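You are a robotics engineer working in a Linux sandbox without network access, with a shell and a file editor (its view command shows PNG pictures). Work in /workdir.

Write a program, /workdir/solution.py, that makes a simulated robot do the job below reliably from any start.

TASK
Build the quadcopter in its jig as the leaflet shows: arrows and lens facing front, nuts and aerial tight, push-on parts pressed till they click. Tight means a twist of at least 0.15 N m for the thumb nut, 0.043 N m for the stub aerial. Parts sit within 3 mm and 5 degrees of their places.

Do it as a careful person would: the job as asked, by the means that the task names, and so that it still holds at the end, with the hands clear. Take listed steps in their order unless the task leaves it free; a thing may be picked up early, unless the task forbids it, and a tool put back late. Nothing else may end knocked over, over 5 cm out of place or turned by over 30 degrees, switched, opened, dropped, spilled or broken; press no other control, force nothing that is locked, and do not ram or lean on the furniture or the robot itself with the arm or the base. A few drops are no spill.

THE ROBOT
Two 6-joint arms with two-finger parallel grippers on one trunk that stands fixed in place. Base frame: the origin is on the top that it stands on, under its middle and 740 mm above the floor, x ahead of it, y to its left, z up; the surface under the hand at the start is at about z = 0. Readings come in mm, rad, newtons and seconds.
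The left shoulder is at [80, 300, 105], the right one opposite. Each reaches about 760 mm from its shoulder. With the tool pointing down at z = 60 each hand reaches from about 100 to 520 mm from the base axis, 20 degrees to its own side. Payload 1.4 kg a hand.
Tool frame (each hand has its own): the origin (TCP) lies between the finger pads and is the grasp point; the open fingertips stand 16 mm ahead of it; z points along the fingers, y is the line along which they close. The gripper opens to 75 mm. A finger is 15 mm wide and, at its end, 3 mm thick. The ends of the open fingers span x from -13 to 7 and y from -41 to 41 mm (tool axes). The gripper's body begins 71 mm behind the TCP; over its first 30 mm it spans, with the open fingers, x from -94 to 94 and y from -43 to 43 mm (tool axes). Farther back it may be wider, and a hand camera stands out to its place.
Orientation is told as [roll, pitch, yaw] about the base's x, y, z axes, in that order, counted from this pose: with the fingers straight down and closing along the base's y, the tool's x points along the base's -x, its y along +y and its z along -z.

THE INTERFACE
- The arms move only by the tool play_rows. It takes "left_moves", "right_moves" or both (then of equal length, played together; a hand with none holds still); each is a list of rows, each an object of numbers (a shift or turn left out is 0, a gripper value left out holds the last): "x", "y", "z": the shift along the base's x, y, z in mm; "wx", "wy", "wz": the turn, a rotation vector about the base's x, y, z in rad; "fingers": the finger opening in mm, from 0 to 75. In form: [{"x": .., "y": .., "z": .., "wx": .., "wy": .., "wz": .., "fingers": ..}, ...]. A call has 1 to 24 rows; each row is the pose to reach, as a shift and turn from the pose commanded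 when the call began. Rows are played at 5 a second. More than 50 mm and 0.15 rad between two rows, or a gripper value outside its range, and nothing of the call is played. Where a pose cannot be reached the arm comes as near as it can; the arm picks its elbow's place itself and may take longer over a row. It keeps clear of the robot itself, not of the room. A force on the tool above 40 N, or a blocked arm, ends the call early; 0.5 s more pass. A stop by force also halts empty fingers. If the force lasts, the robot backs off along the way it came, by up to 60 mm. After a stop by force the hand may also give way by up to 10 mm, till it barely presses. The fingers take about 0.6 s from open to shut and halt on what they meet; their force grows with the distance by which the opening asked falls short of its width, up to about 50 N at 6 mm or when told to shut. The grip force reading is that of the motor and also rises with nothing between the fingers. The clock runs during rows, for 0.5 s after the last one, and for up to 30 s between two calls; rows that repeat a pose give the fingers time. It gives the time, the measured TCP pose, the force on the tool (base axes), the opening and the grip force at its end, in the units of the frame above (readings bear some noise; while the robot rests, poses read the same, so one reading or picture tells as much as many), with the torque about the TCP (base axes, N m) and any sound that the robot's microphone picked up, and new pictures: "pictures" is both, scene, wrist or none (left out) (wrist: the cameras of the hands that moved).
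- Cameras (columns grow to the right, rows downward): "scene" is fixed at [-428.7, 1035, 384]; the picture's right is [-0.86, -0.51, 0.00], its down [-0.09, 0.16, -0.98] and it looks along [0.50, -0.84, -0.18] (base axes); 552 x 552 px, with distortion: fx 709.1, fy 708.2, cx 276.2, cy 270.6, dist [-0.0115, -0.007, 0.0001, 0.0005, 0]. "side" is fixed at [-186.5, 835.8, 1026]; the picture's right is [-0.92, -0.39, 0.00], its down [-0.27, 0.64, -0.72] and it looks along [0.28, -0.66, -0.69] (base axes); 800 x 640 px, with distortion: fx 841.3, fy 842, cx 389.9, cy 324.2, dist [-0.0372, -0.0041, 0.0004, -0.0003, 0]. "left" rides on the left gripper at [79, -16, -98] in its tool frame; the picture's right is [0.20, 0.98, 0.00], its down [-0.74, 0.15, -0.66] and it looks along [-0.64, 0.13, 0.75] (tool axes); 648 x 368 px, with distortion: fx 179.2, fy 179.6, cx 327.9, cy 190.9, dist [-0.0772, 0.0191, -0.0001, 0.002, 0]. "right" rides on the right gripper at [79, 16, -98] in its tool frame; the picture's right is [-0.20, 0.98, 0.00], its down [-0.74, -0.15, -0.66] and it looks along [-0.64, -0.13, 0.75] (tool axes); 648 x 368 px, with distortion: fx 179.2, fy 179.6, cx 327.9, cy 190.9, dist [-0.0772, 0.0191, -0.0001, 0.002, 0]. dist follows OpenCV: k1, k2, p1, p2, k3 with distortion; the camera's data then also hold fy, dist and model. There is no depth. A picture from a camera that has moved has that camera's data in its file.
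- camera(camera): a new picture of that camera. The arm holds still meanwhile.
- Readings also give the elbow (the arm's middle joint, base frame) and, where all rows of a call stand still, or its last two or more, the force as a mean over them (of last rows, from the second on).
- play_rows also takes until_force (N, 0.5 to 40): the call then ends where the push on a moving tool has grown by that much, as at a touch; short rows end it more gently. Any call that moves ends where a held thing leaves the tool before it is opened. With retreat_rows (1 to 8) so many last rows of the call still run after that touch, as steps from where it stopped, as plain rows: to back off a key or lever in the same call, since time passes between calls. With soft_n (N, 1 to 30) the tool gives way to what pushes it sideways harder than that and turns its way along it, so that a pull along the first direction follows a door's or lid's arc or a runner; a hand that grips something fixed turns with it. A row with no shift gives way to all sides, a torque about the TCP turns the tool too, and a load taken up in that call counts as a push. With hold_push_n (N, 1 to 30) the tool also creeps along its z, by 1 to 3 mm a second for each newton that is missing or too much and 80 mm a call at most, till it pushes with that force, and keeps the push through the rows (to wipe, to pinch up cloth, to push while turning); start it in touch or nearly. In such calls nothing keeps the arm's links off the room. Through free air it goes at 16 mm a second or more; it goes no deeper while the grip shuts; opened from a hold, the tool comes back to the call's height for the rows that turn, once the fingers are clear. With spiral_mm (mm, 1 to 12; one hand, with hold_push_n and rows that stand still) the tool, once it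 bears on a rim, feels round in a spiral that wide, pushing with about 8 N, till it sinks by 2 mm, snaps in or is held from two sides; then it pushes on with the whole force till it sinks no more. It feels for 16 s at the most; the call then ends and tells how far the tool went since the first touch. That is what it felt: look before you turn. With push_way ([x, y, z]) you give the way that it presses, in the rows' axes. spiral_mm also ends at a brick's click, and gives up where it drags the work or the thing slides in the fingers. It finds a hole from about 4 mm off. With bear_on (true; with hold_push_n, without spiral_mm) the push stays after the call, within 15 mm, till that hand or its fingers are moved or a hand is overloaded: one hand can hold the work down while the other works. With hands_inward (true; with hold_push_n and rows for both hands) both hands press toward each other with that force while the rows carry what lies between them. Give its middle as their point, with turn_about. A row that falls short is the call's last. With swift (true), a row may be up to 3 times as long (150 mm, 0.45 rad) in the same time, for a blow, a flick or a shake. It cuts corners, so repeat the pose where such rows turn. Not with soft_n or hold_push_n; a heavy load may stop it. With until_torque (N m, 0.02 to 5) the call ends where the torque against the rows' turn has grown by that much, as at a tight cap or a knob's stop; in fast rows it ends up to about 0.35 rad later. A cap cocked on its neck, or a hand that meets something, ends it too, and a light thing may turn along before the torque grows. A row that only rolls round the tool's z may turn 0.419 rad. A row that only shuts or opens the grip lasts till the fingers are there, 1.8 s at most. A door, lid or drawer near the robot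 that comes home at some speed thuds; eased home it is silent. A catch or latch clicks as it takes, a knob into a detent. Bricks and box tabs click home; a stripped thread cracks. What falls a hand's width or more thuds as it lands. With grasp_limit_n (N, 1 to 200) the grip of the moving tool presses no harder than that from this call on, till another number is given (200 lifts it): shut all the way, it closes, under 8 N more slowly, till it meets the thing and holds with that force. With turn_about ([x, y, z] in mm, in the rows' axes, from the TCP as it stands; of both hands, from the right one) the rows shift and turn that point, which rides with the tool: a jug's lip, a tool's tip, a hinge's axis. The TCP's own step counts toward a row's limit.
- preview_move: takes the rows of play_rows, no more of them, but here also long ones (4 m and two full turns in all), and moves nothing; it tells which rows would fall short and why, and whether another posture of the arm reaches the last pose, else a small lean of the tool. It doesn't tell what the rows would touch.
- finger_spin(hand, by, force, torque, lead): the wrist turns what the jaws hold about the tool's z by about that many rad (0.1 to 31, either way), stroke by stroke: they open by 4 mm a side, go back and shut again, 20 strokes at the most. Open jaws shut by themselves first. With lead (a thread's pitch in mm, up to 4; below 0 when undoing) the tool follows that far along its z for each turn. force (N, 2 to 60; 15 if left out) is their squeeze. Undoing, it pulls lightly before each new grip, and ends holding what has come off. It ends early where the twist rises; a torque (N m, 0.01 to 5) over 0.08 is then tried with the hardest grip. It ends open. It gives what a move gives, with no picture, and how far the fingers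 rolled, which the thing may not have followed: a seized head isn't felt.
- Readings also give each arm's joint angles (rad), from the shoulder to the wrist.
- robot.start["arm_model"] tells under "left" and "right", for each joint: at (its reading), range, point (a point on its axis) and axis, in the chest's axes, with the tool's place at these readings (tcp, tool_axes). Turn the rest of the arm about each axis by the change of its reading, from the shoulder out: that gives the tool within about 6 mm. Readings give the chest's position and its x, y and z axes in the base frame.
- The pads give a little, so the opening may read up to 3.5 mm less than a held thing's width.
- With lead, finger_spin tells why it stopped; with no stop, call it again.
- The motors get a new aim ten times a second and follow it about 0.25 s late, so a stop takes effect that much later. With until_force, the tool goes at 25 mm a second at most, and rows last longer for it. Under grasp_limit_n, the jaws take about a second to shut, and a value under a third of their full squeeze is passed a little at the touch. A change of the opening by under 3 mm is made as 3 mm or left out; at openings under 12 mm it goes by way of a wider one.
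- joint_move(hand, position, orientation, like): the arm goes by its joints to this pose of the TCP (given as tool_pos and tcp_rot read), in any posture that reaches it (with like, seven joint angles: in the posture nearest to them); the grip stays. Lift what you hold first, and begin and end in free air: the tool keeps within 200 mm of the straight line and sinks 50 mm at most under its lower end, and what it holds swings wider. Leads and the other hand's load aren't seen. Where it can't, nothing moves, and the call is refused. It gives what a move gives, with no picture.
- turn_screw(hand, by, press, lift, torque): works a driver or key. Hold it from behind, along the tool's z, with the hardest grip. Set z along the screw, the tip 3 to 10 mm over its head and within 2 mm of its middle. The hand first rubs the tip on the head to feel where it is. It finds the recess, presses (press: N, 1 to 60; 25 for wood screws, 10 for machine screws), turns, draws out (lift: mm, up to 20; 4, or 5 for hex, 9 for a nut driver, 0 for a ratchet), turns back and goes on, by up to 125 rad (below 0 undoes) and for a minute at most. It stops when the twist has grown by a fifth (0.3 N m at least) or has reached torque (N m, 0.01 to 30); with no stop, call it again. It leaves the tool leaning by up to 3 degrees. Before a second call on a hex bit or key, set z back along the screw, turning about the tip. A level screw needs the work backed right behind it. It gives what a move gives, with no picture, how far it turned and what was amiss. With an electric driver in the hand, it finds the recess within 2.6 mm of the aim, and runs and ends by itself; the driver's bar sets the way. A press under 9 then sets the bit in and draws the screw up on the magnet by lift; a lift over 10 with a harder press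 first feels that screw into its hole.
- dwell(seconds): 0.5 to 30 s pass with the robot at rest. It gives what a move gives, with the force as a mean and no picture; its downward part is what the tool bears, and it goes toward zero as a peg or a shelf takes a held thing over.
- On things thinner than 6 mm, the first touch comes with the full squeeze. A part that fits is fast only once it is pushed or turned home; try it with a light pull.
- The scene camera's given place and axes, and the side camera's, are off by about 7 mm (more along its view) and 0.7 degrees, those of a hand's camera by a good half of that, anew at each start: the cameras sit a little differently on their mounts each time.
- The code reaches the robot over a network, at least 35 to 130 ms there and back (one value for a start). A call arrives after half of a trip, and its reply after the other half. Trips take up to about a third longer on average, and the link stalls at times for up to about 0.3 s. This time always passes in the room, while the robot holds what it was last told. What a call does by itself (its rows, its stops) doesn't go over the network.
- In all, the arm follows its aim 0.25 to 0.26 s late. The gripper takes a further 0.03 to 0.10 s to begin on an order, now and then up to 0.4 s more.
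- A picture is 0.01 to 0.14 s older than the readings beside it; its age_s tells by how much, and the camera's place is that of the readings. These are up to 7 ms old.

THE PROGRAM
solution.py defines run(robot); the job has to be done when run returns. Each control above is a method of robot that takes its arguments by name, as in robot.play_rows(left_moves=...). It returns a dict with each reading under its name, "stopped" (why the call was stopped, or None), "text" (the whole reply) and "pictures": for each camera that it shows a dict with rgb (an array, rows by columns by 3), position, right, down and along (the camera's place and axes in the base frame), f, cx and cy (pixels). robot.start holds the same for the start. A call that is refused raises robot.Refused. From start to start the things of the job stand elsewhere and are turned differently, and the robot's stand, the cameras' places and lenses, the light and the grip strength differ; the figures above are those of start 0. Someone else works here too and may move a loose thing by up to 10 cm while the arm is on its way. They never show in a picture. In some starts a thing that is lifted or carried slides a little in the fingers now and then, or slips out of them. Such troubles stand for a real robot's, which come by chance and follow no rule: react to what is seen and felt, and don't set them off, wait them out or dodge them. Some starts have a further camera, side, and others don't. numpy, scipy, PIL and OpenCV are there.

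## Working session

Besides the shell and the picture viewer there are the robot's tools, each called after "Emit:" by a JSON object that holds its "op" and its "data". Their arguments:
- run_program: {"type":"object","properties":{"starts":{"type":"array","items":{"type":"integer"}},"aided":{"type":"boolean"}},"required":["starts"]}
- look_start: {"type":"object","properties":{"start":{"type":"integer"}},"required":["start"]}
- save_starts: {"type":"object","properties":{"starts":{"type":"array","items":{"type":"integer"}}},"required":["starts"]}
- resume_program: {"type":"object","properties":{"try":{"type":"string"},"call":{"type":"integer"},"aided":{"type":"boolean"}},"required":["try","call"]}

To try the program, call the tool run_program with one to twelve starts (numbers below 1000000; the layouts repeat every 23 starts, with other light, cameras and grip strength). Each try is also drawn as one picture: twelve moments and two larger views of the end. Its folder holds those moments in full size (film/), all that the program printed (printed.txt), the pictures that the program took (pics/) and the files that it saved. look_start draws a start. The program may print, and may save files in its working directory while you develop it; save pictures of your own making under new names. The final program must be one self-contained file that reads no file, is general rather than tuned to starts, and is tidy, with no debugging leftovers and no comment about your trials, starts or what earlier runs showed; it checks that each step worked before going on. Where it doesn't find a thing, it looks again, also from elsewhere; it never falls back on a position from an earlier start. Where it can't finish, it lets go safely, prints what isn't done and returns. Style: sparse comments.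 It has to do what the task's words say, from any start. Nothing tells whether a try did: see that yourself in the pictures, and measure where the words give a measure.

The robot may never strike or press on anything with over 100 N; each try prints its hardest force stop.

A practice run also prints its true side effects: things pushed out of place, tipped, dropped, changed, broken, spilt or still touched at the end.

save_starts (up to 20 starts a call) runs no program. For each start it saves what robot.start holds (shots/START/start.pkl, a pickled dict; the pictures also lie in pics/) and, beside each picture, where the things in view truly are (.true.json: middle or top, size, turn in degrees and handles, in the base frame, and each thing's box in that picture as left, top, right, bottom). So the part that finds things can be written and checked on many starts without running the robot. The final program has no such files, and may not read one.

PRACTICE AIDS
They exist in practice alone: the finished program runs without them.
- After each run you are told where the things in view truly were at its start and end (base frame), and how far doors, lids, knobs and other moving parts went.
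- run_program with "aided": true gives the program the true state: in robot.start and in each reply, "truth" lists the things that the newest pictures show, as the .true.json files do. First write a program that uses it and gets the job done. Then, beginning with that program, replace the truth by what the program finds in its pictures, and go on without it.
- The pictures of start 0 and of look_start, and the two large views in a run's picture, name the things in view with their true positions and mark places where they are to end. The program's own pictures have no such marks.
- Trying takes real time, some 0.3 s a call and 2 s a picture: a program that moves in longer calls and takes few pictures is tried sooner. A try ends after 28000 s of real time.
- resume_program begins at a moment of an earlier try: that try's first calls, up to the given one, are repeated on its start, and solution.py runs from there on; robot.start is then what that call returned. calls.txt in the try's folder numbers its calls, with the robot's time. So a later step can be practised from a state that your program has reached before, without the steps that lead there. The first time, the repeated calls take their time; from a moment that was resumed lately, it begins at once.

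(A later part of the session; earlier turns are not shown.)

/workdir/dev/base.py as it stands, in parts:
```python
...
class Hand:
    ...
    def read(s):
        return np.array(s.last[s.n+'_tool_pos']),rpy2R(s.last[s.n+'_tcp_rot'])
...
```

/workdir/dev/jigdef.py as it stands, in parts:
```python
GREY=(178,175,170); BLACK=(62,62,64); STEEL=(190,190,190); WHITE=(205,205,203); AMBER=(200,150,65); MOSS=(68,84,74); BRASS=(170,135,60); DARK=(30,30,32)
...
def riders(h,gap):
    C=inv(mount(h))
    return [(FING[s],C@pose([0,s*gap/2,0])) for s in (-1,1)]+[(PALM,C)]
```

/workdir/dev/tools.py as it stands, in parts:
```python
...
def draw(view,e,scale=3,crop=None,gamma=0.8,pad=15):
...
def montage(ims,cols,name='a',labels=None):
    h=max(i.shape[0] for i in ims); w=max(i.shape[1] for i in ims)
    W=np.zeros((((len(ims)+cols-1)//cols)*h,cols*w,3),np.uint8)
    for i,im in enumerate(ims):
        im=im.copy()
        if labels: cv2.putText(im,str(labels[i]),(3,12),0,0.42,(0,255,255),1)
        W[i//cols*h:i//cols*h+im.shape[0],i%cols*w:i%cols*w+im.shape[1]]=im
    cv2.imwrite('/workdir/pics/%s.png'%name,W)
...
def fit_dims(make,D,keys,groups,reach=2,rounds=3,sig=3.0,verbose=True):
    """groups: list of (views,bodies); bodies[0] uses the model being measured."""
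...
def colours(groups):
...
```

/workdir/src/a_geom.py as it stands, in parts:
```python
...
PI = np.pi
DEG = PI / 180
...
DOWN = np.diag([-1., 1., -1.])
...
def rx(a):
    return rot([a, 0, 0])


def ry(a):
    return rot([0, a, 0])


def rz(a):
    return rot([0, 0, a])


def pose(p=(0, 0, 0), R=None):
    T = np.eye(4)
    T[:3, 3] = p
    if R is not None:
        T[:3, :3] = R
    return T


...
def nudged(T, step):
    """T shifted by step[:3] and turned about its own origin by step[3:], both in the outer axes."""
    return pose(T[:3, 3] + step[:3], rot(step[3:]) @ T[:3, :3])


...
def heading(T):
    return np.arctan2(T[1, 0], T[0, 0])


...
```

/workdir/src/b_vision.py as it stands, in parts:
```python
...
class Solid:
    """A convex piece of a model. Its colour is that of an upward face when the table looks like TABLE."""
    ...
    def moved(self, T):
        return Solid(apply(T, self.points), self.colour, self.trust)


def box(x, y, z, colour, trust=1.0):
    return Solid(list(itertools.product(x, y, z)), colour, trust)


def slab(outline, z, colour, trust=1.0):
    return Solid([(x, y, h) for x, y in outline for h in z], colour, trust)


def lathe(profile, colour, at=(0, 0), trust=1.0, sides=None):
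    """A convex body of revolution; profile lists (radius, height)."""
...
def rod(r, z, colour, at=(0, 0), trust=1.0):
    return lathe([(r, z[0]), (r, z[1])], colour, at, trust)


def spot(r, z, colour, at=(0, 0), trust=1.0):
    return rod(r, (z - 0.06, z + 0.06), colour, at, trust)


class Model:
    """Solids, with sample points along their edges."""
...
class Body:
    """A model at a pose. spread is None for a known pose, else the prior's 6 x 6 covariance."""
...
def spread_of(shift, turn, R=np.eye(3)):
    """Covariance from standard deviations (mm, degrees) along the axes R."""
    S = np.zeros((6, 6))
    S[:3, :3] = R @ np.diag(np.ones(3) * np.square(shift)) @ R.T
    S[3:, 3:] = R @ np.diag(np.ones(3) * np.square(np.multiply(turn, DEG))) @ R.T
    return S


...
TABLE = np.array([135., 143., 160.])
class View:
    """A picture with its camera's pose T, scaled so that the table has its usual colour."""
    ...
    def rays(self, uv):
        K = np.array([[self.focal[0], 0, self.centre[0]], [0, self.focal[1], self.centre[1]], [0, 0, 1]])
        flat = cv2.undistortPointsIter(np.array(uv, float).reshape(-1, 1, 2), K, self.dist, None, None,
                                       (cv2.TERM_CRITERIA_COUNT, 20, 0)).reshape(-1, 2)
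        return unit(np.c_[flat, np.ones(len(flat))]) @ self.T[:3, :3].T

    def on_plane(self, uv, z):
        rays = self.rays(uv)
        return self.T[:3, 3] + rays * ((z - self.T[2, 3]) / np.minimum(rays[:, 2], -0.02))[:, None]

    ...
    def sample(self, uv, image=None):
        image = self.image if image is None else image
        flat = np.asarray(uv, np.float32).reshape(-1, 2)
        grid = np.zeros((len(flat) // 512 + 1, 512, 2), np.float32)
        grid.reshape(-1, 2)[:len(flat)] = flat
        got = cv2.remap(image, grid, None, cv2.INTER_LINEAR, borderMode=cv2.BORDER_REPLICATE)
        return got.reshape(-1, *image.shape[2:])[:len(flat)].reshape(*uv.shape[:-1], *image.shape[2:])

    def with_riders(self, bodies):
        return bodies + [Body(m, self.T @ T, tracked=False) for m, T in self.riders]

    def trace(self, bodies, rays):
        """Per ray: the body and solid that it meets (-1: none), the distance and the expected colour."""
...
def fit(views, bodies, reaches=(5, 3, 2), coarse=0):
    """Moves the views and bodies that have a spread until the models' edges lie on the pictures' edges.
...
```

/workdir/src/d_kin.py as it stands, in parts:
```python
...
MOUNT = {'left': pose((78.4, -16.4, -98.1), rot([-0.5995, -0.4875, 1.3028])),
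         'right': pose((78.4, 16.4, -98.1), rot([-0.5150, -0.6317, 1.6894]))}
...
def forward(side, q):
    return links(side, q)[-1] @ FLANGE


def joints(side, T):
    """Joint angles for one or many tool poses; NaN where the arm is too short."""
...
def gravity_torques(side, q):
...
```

```bash
cd /workdir; cat > dev/partdef.py <<'EOF'
RED=(205,60,55); SAGE=(95,120,105); COAL=(55,55,60); COPPER=(140,85,45); GREEN=(60,115,75); BLUE=(60,95,160); YELLOW=(205,160,60); TEAL=(55,155,165); ORANGE=(225,100,45); SLATE=(100,100,105); HOLE=(25,25,28)
def A(D): return type('D',(),D)
def rbox(x,y,z,c,col):
    pts=[]
    for dx,dy,dz in ((0,c,c),(c,0,c),(c,c,0)):
        pts+=list(itertools.product((x[0]+dx,x[1]-dx),(y[0]+dy,y[1]-dy),(z[0]+dz,z[1]-dz)))
    return Solid(pts,col)
def mk_arm(D):
    d=A(D)
    return [box((d.end,-8),(-d.w,d.w),(0,d.t),SAGE),rod(d.pr,(0,d.t+0.01),SAGE),rod(d.cr,(d.t,d.cz),COPPER),lathe([(d.mr,d.cz),(d.mr,d.mz),(d.mr2,d.mz2)],COAL),rod(d.sr,(d.mz2,d.sz),STEEL),
      spot(d.h1r,d.t,HOLE,(d.h1,0)),spot(d.h2r,d.t,HOLE,(d.h2,0)),
      box((d.w0,-11),(d.wy-0.8,d.wy+0.8),(d.t,d.t+1),YELLOW,0.5),box((d.w0,-11),(-0.8,0.8),(d.t,d.t+1),COAL,0.3),box((d.w0,-11),(-d.wy-0.8,-d.wy+0.8),(d.t,d.t+1),RED,0.5)]
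def mk_nut(D):
    d=A(D); return [rod(d.sr,(0,d.z0),RED),rod(d.r,(d.z0,d.z1),RED),spot(d.hr,d.z1,HOLE)]
def mk_cam(D):
    d=A(D); return [box((-d.x,d.x),(-d.y,d.y),(0,d.z),WHITE),rod(d.lr,(d.x,d.ll),COAL).moved(pose((0,0,d.lz),ry(-PI/2)))]
def mk_battery(D):
    d=A(D); return [box((-d.x,d.x),(-d.y,d.y),(0,d.z),SLATE),box((-d.x-d.bt,d.x+d.bt),(-d.by,d.by),(d.b0,d.z+d.bt),YELLOW)]
def mk_aerial(D):
    d=A(D); return [rod(d.br,(0,d.bz),YELLOW),lathe([(d.r0,d.bz),(d.r1,d.z1),(d.r2,d.z2)],COAL),spot(d.hr,0,HOLE)]
def mk_puck(D):
    d=A(D); return [rod(d.fr,(0,d.fz),COAL),rod(d.nr,(d.fz,d.nz),COAL),lathe([(d.r-0.8,d.nz),(d.r,d.nz+1),(d.r,d.z1),(d.r2,d.z2)],WHITE),spot(d.hr,0,(5,5,5))]
def mk_dome(D):
    d=A(D); return [lathe([(d.r,0),(d.r,d.z0),(d.r1,d.z1),(d.r2,d.z2),(4,d.z3)],YELLOW)]
def mk_fc(D):
    d=A(D); return [box((-d.x,d.x),(-d.x,d.x),(0,d.z),BLUE),slab([(d.a0,-d.aw),(d.a0,d.aw),(d.a1,0)],(d.z,d.z+0.2),WHITE),box((d.c0,d.c1),(-d.cy,d.cy),(d.z,d.z+d.cz),COAL),spot(d.hr,d.z,HOLE,(0,d.hy)),spot(d.hr,d.z,HOLE,(0,-d.hy))]
def mk_board(D):
    d=A(D); S=[box((-d.x,d.x),(-d.x,d.x),(0,d.t),GREEN),box((-d.b,d.b),(-d.b,d.b),(d.t,d.bz),GREY),slab([(d.a0,-d.aw),(d.a0,d.aw),(d.a1,0)],(d.t,d.t+0.2),WHITE),box((d.c0,d.c1),(-d.cy,d.cy),(d.t,d.t+d.cz),YELLOW)]
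    for s in (-1,1):
        S+=[rod(d.pr,(d.bz,d.pz),BRASS,(0,s*d.py))]+[spot(d.hr,d.t,HOLE,(u*d.h,s*d.h)) for u in (-1,1)]
        S+=[box((u*d.kx-d.kw,u*d.kx+d.kw),(s*d.ky-d.kh,s*d.ky+d.kh),(d.t,d.t+0.5),COAL) for u in (-1,0,1)]
    return S
def mk_prop(D,col=TEAL,hand=1):
    d=A(D); a=np.arange(24)*PI/12
    blade=Solid([(d.bl*np.cos(t),d.bw*np.sin(t),0) for t in a]+[(0.7*d.bl*np.cos(t),0.7*d.bw*np.sin(t),s*d.bt) for t in a[::2] for s in (-1,1)],col)
    return [lathe([(d.r,0),(d.r,d.z1),(0.8,d.z2)],col)]+[blade.moved(pose(R=rz(t))@pose((d.bx,0,d.bz),rx(hand*d.tw/20))) for t in (0,PI)]
PD=dict(arm=dict(end=-89.5,w=7,t=4,pr=12,cr=10.5,cz=9,mr=12.3,mz=19,mr2=8,mz2=21,sr=2,sz=28,h1=-65,h1r=3,h2=-83.4,h2r=2.3,w0=-50,wy=2),
 nut=dict(sr=6,z0=8,r=12.3,z1=19,hr=2.7),cam=dict(x=10.8,y=10.8,z=24,lr=6.5,ll=16.5,lz=15),battery=dict(x=14,y=28,z=25.5,bt=0.4,by=8,b0=4),
 aerial=dict(br=7.5,bz=9,r0=6.8,r1=6,z1=39,r2=3,z2=42,hr=2.8),puck=dict(fr=8.5,fz=14,nr=6.5,nz=24,r=13,z1=32,r2=10.5,z2=34,hr=3),
 dome=dict(r=27.5,z0=26,r1=24,z1=34,r2=14,z2=38.5,z3=40),fc=dict(x=16,z=8.5,a0=2,aw=5.5,a1=-10,c0=6,c1=14,cy=6,cz=0.5,hr=2.3,hy=10),
 board=dict(x=43,t=2.5,b=12.5,bz=13,a0=-29,aw=5.5,a1=-40,c0=30,c1=40,cy=8,cz=1.5,pr=1.8,pz=19,py=10,hr=3,h=34,kx=12,kw=3.2,ky=33,kh=3.2),
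 prop=dict(r=6,z1=12,z2=17,bl=20,bw=7.5,bt=0.7,bx=24,bz=7,tw=5))
EOF
cat > dev/t.py <<'EOF'
for f in ['src/a_geom.py','src/b_vision.py','src/d_kin.py','dev/tools.py','dev/jigdef.py','dev/partdef.py']: exec(open(f).read())
x=pickle.load(open('dev/cal0.pkl','rb'))
def toolT(e,h): return pose(e[h+'_tool_pos'],Rotation.from_euler('xyz',e[h+'_tcp_rot']).as_matrix()@DOWN)
def mkview(e):
    h=e['hand']; y=x[:18] if h=='left' else x[18:36]; q=joints(h,toolT(e,h))
    v=View(e['pic'],forward(h,q+y[:6]+y[6:12]*gravity_torques(h,q))@nudged(MOUNT[h],y[12:18])); v.riders=riders(h,e[h+'_finger_gap'])
    g=np.stack(np.meshgrid(np.arange(5,640,6),np.arange(5,360,6)),-1).reshape(-1,2)
    P=v.on_plane(g,0); m=(P[:,0]<520)&(P[:,0]>50)&(P[:,1]>-560)&(P[:,1]<340)&(v.trace(v.with_riders([]),v.rays(g))[0]<0)&(v.rays(g)[:,2]<-0.3)&(abs(P[:,:2]-[381,-75]).max(1)>110)
    v.image=v.raw*np.float32(TABLE/np.median(v.sample(g[m]),0)); return v
L=pickle.load(open('runs/006_start0/log.pkl','rb'))
def lying(c,yaw,tilt,h): R=rz(yaw*DEG)@ry(tilt*DEG); return pose(np.array(c)-R[:,2]*h/2,R)
T0=dict(arm=[pose([396,188,0],rz(98*DEG))@pose([38.5,0,0])],nut=[pose([295,269,0])],cam=[pose([160,114,0],rz(a*PI/2+71*DEG))@pose([2.5,0,0]) for a in range(4)],battery=[pose([489,198,0],rz(-2*DEG))],
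 aerial=[lying([364,319,7.3],a,92,42) for a in range(0,360,15)],puck=[lying([421,-238,11.5],a,81,34) for a in range(0,360,15)],dome=[pose([246,-215,0])],fc=[pose([548,-389,0],rz(a*PI/2+136*DEG)) for a in range(4)],
 board=[pose([108,-134,0],rz(a*PI/2-150*DEG)) for a in range(4)],prop=[pose([472,-350,0],rz(-137*DEG))])
FIX=dict(arm=['h1'],nut=['z1'],cam=['z'],battery=['y'],aerial=['z2'],puck=['z2'],dome=['r'],fc=['x'],board=['h'],prop=[])
ims=[];out={}
for name in sys.argv[1:] or PD:
    mk=globals()['mk_'+name]; D=dict(PD[name]); M=Model(mk(D),1.0)
    views=[mkview(e) for e in L if e['tag']==name]; V0=[v.T for v in views]
    best=None
    for T in T0[name]:
        b=Body(M,T,spread_of((10,10,0.3 if name not in('aerial','puck') else 2),(0.1,0.1,5) if name not in('aerial','puck') else 5))
        for v,t in zip(views,V0): v.T=t; v.spread=None
        fit(views,[b],(6,4,3),coarse=22)
        if best is None or b.support>best.support: best=b
    b=best
    for v in views: v.spread=spread_of(0.7,0.15)
    print('==',name,'%.2f'%b.support,b.T[:3,3],heading(b.T)/DEG,np.arccos(b.T[2,2])/DEG)
    g=[(views,[b])]
    fit_dims(mk,D,[k for k in D if k not in FIX[name]],g,reach=3,rounds=3,sig=2,verbose=False) if 0 else None
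    fit_dims(mk,D,[k for k in D if k not in FIX[name]],g,reach=2.5,rounds=7,sig=1.5,verbose=False)
    print('support %.2f'%b.support,b.T[:3,3],np.arccos(b.T[2,2])/DEG); colours(g); out[name]=D
    es=fit(views,[b],(2,))
    for k in (1,2):
        im=draw(views[k],es[k],3,pad=8); s=310/max(im.shape[:2]); ims.append(cv2.resize(im,None,fx=s,fy=s,interpolation=cv2.INTER_AREA))
montage(ims,5)
EOF
python3 dev/t.py
```

```text
== arm 0.33 [380.09 234.49  -0.55] 99.38500324180815 0.044565976848560444
end=-88.99(0.3), w=8.15, t=4.27, pr=12.44, cr=9.96(0.3), cz=8.53(0.3), mr=11.71, mz=18.62(0.2), mr2=7.66(1.1), mz2=20.77(0.4), sr=1.66, sz=27.27(0.3), h1r=2.94, h2=-83.30(0.2), h2r=2.37, w0=-49.87(0.3), wy=2.04
support 0.76 [380.04 234.52  -0.73] 0.2162962046178168
((25, 25, 28), 'top') 12 [32. 39. 39.] [18. 66.]
((55, 55, 60), 'side') 6 [29. 31. 35.] [29. 43.]
((55, 55, 60), 'top') 10 [48. 45. 47.] [38. 55.]
((95, 120, 105), 'side') 6 [46. 57. 57.] [49. 67.]
((95, 120, 105), 'top') 12 [ 83. 102.  96.] [ 56. 104.]
((140, 85, 45), 'side') 2 [62. 44. 28.] [42. 48.]
((190, 190, 190), 'side') 5 [95. 94. 96.] [ 81. 111.]
((190, 190, 190), 'top') 6 [172. 174. 178.] [142. 224.]
((205, 60, 55), 'top') 3 [135.  70.  67.] [85. 96.]
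((205, 160, 60), 'top') 4 [173. 157.  86.] [127. 150.]
== nut 0.42 [284.3  276.6    0.39] 2.091722158173099 0.0019131389127860754
sr=6.68(0.2), z0=9.49(0.3), r=12.51, hr=2.51
support 0.83 [283.52 276.44   0.34] 0.06908627576218994
((25, 25, 28), 'top') 7 [35.  2.  1.] [ 8. 21.]
((205, 60, 55), 'side') 10 [101.  31.  29.] [21. 87.]
((205, 60, 55), 'top') 7 [149.  46.  41.] [ 70. 102.]
== cam 0.31 [148.89 117.03   0.38] 161.81820961829678 0.01169819064575906
x=9.80, y=10.79, lr=6.74(0.2), ll=16.81(0.2), lz=15.78(0.3)
support 0.54 [148.15 117.09   0.4 ] 0.05482683968741707
((55, 55, 60), 'side') 1 [23. 23. 23.] [23. 23.]
((55, 55, 60), 'top') 6 [50. 50. 52.] [ 39. 120.]
((205, 205, 203), 'side') 6 [114. 117. 121.] [110. 133.]
((205, 205, 203), 'top') 6 [199. 199. 204.] [172. 223.]
== battery 0.24 [479.46 208.57  -1.34] -0.3567537717328551 0.007260813007505324
x=13.69, z=23.14(0.2), bt=0.99, by=8.81, b0=2.88(0.5)
support 0.49 [478.6  208.07  -1.67] 0.09472025883883964
((100, 100, 105), 'side') 6 [51. 53. 58.] [ 48. 101.]
((100, 100, 105), 'top') 6 [ 88.  91. 100.] [ 75. 116.]
((205, 160, 60), 'side') 6 [130. 105.  61.] [ 75. 127.]
((205, 160, 60), 'top') 6 [191. 143.  64.] [123. 150.]
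== aerial 0.45 [345.69 348.79   6.66] -116.07007642663355 88.90246665652455
br=7.14, bz=9.23(0.2), r0=6.92, r1=6.12, z1=40.46(0.3), r2=4.27(0.5), hr=3.10(0.2)
support 0.84 [345.6  349.41   7.62] 93.11912049500737
((25, 25, 28), 'side') 1 [20. 13.  2.] [12. 12.]
((55, 55, 60), 'side') 6 [33. 35. 37.] [28. 41.]
((55, 55, 60), 'top') 7 [47. 48. 50.] [44. 58.]
((205, 160, 60), 'side') 5 [111.  91.  51.] [75. 96.]
((205, 160, 60), 'top') 7 [162. 131.  63.] [ 94. 140.]
== puck 0.41 [ 414.27 -247.83    7.67] 48.089740020478885 81.3552152952906
fr=8.65, fz=12.21(0.2), nr=6.59, nz=24.06(0.2), r=12.77(0.2), z1=31.96(0.4), r2=10.93(0.5), hr=3.20
support 0.63 [ 413.85 -248.16    7.58] 81.0326314121943
((5, 5, 5), 'side') 1 [2. 2. 3.] [2. 2.]
((55, 55, 60), 'side') 11 [37. 38. 41.] [29. 43.]
((55, 55, 60), 'top') 14 [49. 49. 52.] [43. 55.]
((205, 205, 203), 'side') 7 [148. 150. 159.] [107. 161.]
((205, 205, 203), 'top') 7 [241. 241. 250.] [220. 253.]
== dome 0.37 [ 245.32 -213.29   -0.68] -1.6235784061068634 0.015231821180667184
z0=25.60(0.4), r1=23.97(0.2), z1=33.86(0.3), r2=14.00(1.5), z2=38.50(1.5), z3=40.00(1.5)
support 0.56 [ 245.68 -213.43   -1.2 ] 0.002935981960399754
((205, 160, 60), 'side') 7 [162. 120.  46.] [ 81. 136.]
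((205, 160, 60), 'top') 7 [206. 153.  55.] [114. 156.]
== fc 0.54 [ 551.48 -381.1    -1.67] -132.462667038895 0.03950882012137497
z=8.55, a0=-0.29, aw=5.60(0.2), a1=-12.17(0.4), c0=6.14(0.2), c1=13.85, cy=5.89, cz=0.88(0.2), hr=2.19, hy=10.08
support 0.81 [ 551.69 -380.94   -1.92] 0.2132021209333484
((25, 25, 28), 'top') 10 [ 5. 14. 35.] [ 8. 25.]
((55, 55, 60), 'side') 1 [27. 32. 45.] [34. 34.]
((55, 55, 60), 'top') 5 [36. 37. 40.] [35. 45.]
((60, 95, 160), 'side') 5 [30. 51. 86.] [41. 60.]
((60, 95, 160), 'top') 5 [ 45.  70. 124.] [69. 91.]
((205, 205, 203), 'top') 5 [188. 185. 191.] [149. 207.]
== board 0.39 [ 105.63 -133.68    1.04] -57.978956657155 0.03527767396684892
x=42.97, t=2.53, b=13.51, bz=13.25, a0=-30.31(0.2), aw=5.38(0.3), a1=-41.92(0.5), c0=31.95(0.2), c1=41.05(0.2), cy=9.12(0.2), cz=1.45(0.2), pr=1.66, pz=18.31(0.3), py=10.09(0.2), hr=2.97, kx=11.98, kw=3.07, ky=33.42(0.4), kh=4.05(0.4)
support 0.68 [ 105.17 -134.72    1.5 ] 0.3909209884032274
((25, 25, 28), 'top') 11 [42. 55. 54.] [23. 68.]
((55, 55, 60), 'top') 18 [49. 62. 54.] [46. 65.]
((60, 115, 75), 'side') 3 [38. 60. 51.] [46. 50.]
((60, 115, 75), 'top') 3 [54. 92. 69.] [71. 76.]
((170, 135, 60), 'side') 6 [96. 81. 40.] [60. 84.]
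((170, 135, 60), 'top') 5 [140. 119.  70.] [ 89. 125.]
((178, 175, 170), 'side') 3 [49. 70. 60.] [59. 66.]
((178, 175, 170), 'top') 3 [140. 141. 147.] [142. 159.]
((205, 160, 60), 'side') 2 [110.  96.  33.] [79. 80.]
((205, 160, 60), 'top') 3 [198. 163.  52.] [120. 138.]
((205, 205, 203), 'top') 3 [243. 246. 253.] [245. 274.]
== prop 0.17 [ 474.33 -344.13   -0.69] -135.61399756165122 0.004239084427714373
r=6.14(0.2), z1=12.00(0.6), z2=17.46(0.7), bl=21.02(0.3), bw=7.76, bt=0.70(1.5), bx=22.91(0.3), bz=4.26(0.3), tw=7.53(0.4)
support 0.39 [ 474.92 -344.2    -0.94] 0.03319830465195651
((55, 155, 165), 'side') 7 [27. 80. 96.] [54. 84.]
((55, 155, 165), 'top') 18 [ 46. 133. 153.] [ 96. 126.]
```

View /workdir/pics/a.png

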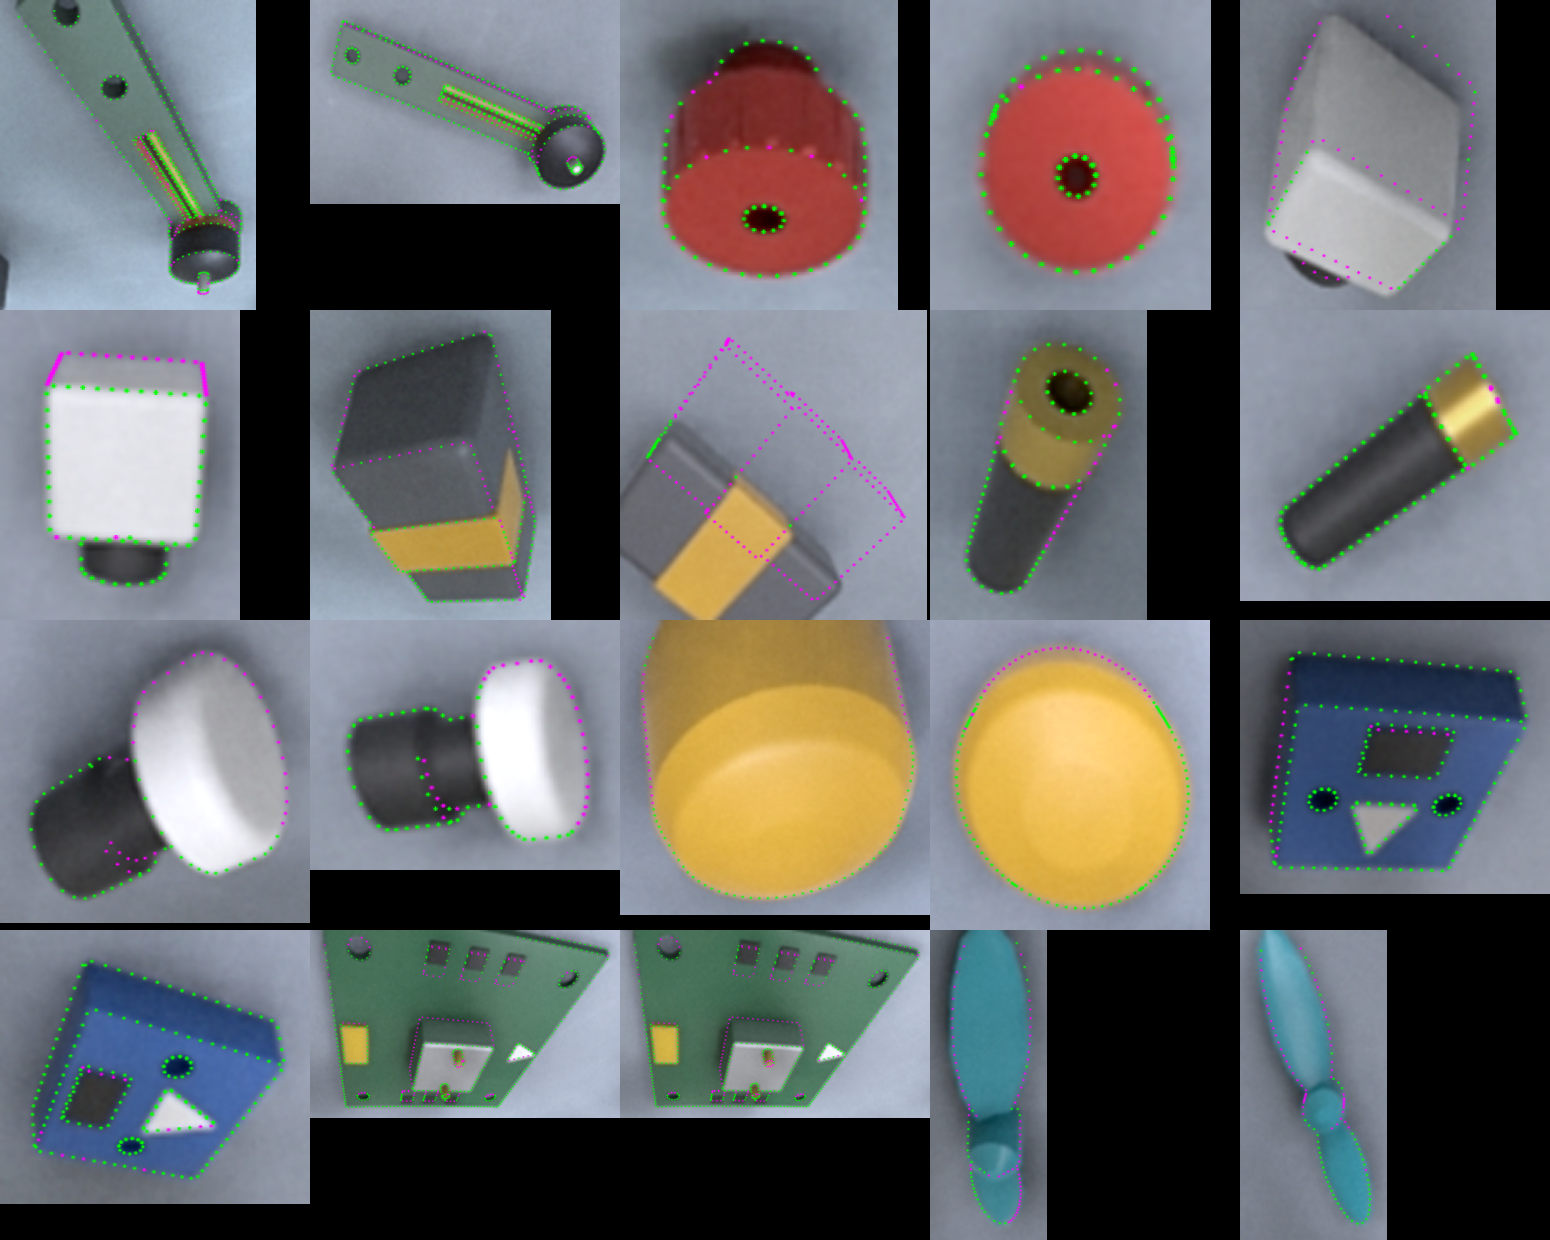

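```bash
cd /workdir; ls -la . src dev runs; wc -l src/*.py dev/*.py
```

```text
.:
total 40
drwxr-xr-x  8 agent agent 4096 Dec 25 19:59 .
drwxr-xr-x 22 root  root  4096 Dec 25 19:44 ..
drwxr-xr-x  2 agent agent 4096 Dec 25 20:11 dev
drwxr-xr-x  3 agent agent 4096 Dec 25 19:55 pics
drwxr-xr-x  6 agent agent 4096 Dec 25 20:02 runs
drwxr-xr-x 28 agent agent 4096 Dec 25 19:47 shots
-rw-r--r--  1 agent agent 6932 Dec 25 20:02 solution.py
drwxr-xr-x  2 agent agent 4096 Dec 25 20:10 src
drwxr-xr-x  3 agent agent 4096 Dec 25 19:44 start0

dev:
total 84
drwxr-xr-x 2 agent agent 4096 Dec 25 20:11 .
drwxr-xr-x 8 agent agent 4096 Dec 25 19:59 ..
-rw-r--r-- 1 agent agent 4526 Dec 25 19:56 base.py
-rw-r--r-- 1 agent agent  471 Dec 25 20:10 cal0.pkl
-rw-r--r-- 1 agent agent  290 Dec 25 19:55 dump.py
-rw-r--r-- 1 agent agent 2406 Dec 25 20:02 e1.py
-rw-r--r-- 1 agent agent 7088 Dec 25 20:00 jigT.pkl
-rw-r--r-- 1 agent agent 7217 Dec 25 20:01 jigT2.pkl
-rw-r--r-- 1 agent agent 2442 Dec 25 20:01 jigdef.py
-rw-r--r-- 1 agent agent  713 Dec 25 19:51 k1.py
-rw-r--r-- 1 agent agent 1230 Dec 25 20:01 kin0.py
-rw-r--r-- 1 agent agent  552 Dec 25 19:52 lf.py
-rw-r--r-- 1 agent agent  756 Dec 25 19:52 m.py
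-rw-r--r-- 1 agent agent 3509 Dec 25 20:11 partdef.py
-rw-r--r-- 1 agent agent 2810 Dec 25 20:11 t.py
-rw-r--r-- 1 agent agent 1693 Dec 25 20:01 t2.py
-rw-r--r-- 1 agent agent 5606 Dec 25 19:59 tools.py

runs:
total 24
drwxr-xr-x 6 agent agent 4096 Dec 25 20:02 .
drwxr-xr-x 8 agent agent 4096 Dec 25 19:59 ..
drwxr-xr-x 4 agent agent 4096 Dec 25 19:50 003_start0
drwxr-xr-x 4 agent agent 4096 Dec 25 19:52 004_start0
drwxr-xr-x 4 agent agent 4096 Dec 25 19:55 005_start0
drwxr-xr-x 4 agent agent 4096 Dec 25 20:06 006_start0

src:
total 32
drwxr-xr-x 2 agent agent  4096 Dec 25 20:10 .
drwxr-xr-x 8 agent agent  4096 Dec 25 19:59 ..
-rw-r--r-- 1 agent agent  1570 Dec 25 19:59 a_geom.py
-rw-r--r-- 1 agent agent 16130 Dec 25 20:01 b_vision.py
-rw-r--r-- 1 agent agent  3003 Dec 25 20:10 d_kin.py
   81 src/a_geom.py
  325 src/b_vision.py
   62 src/d_kin.py
   86 dev/base.py
    5 dev/dump.py
   42 dev/e1.py
   33 dev/jigdef.py
   12 dev/k1.py
   20 dev/kin0.py
   12 dev/lf.py
   15 dev/m.py
   42 dev/partdef.py
   36 dev/t.py
   22 dev/t2.py
   97 dev/tools.py
  890 total
```

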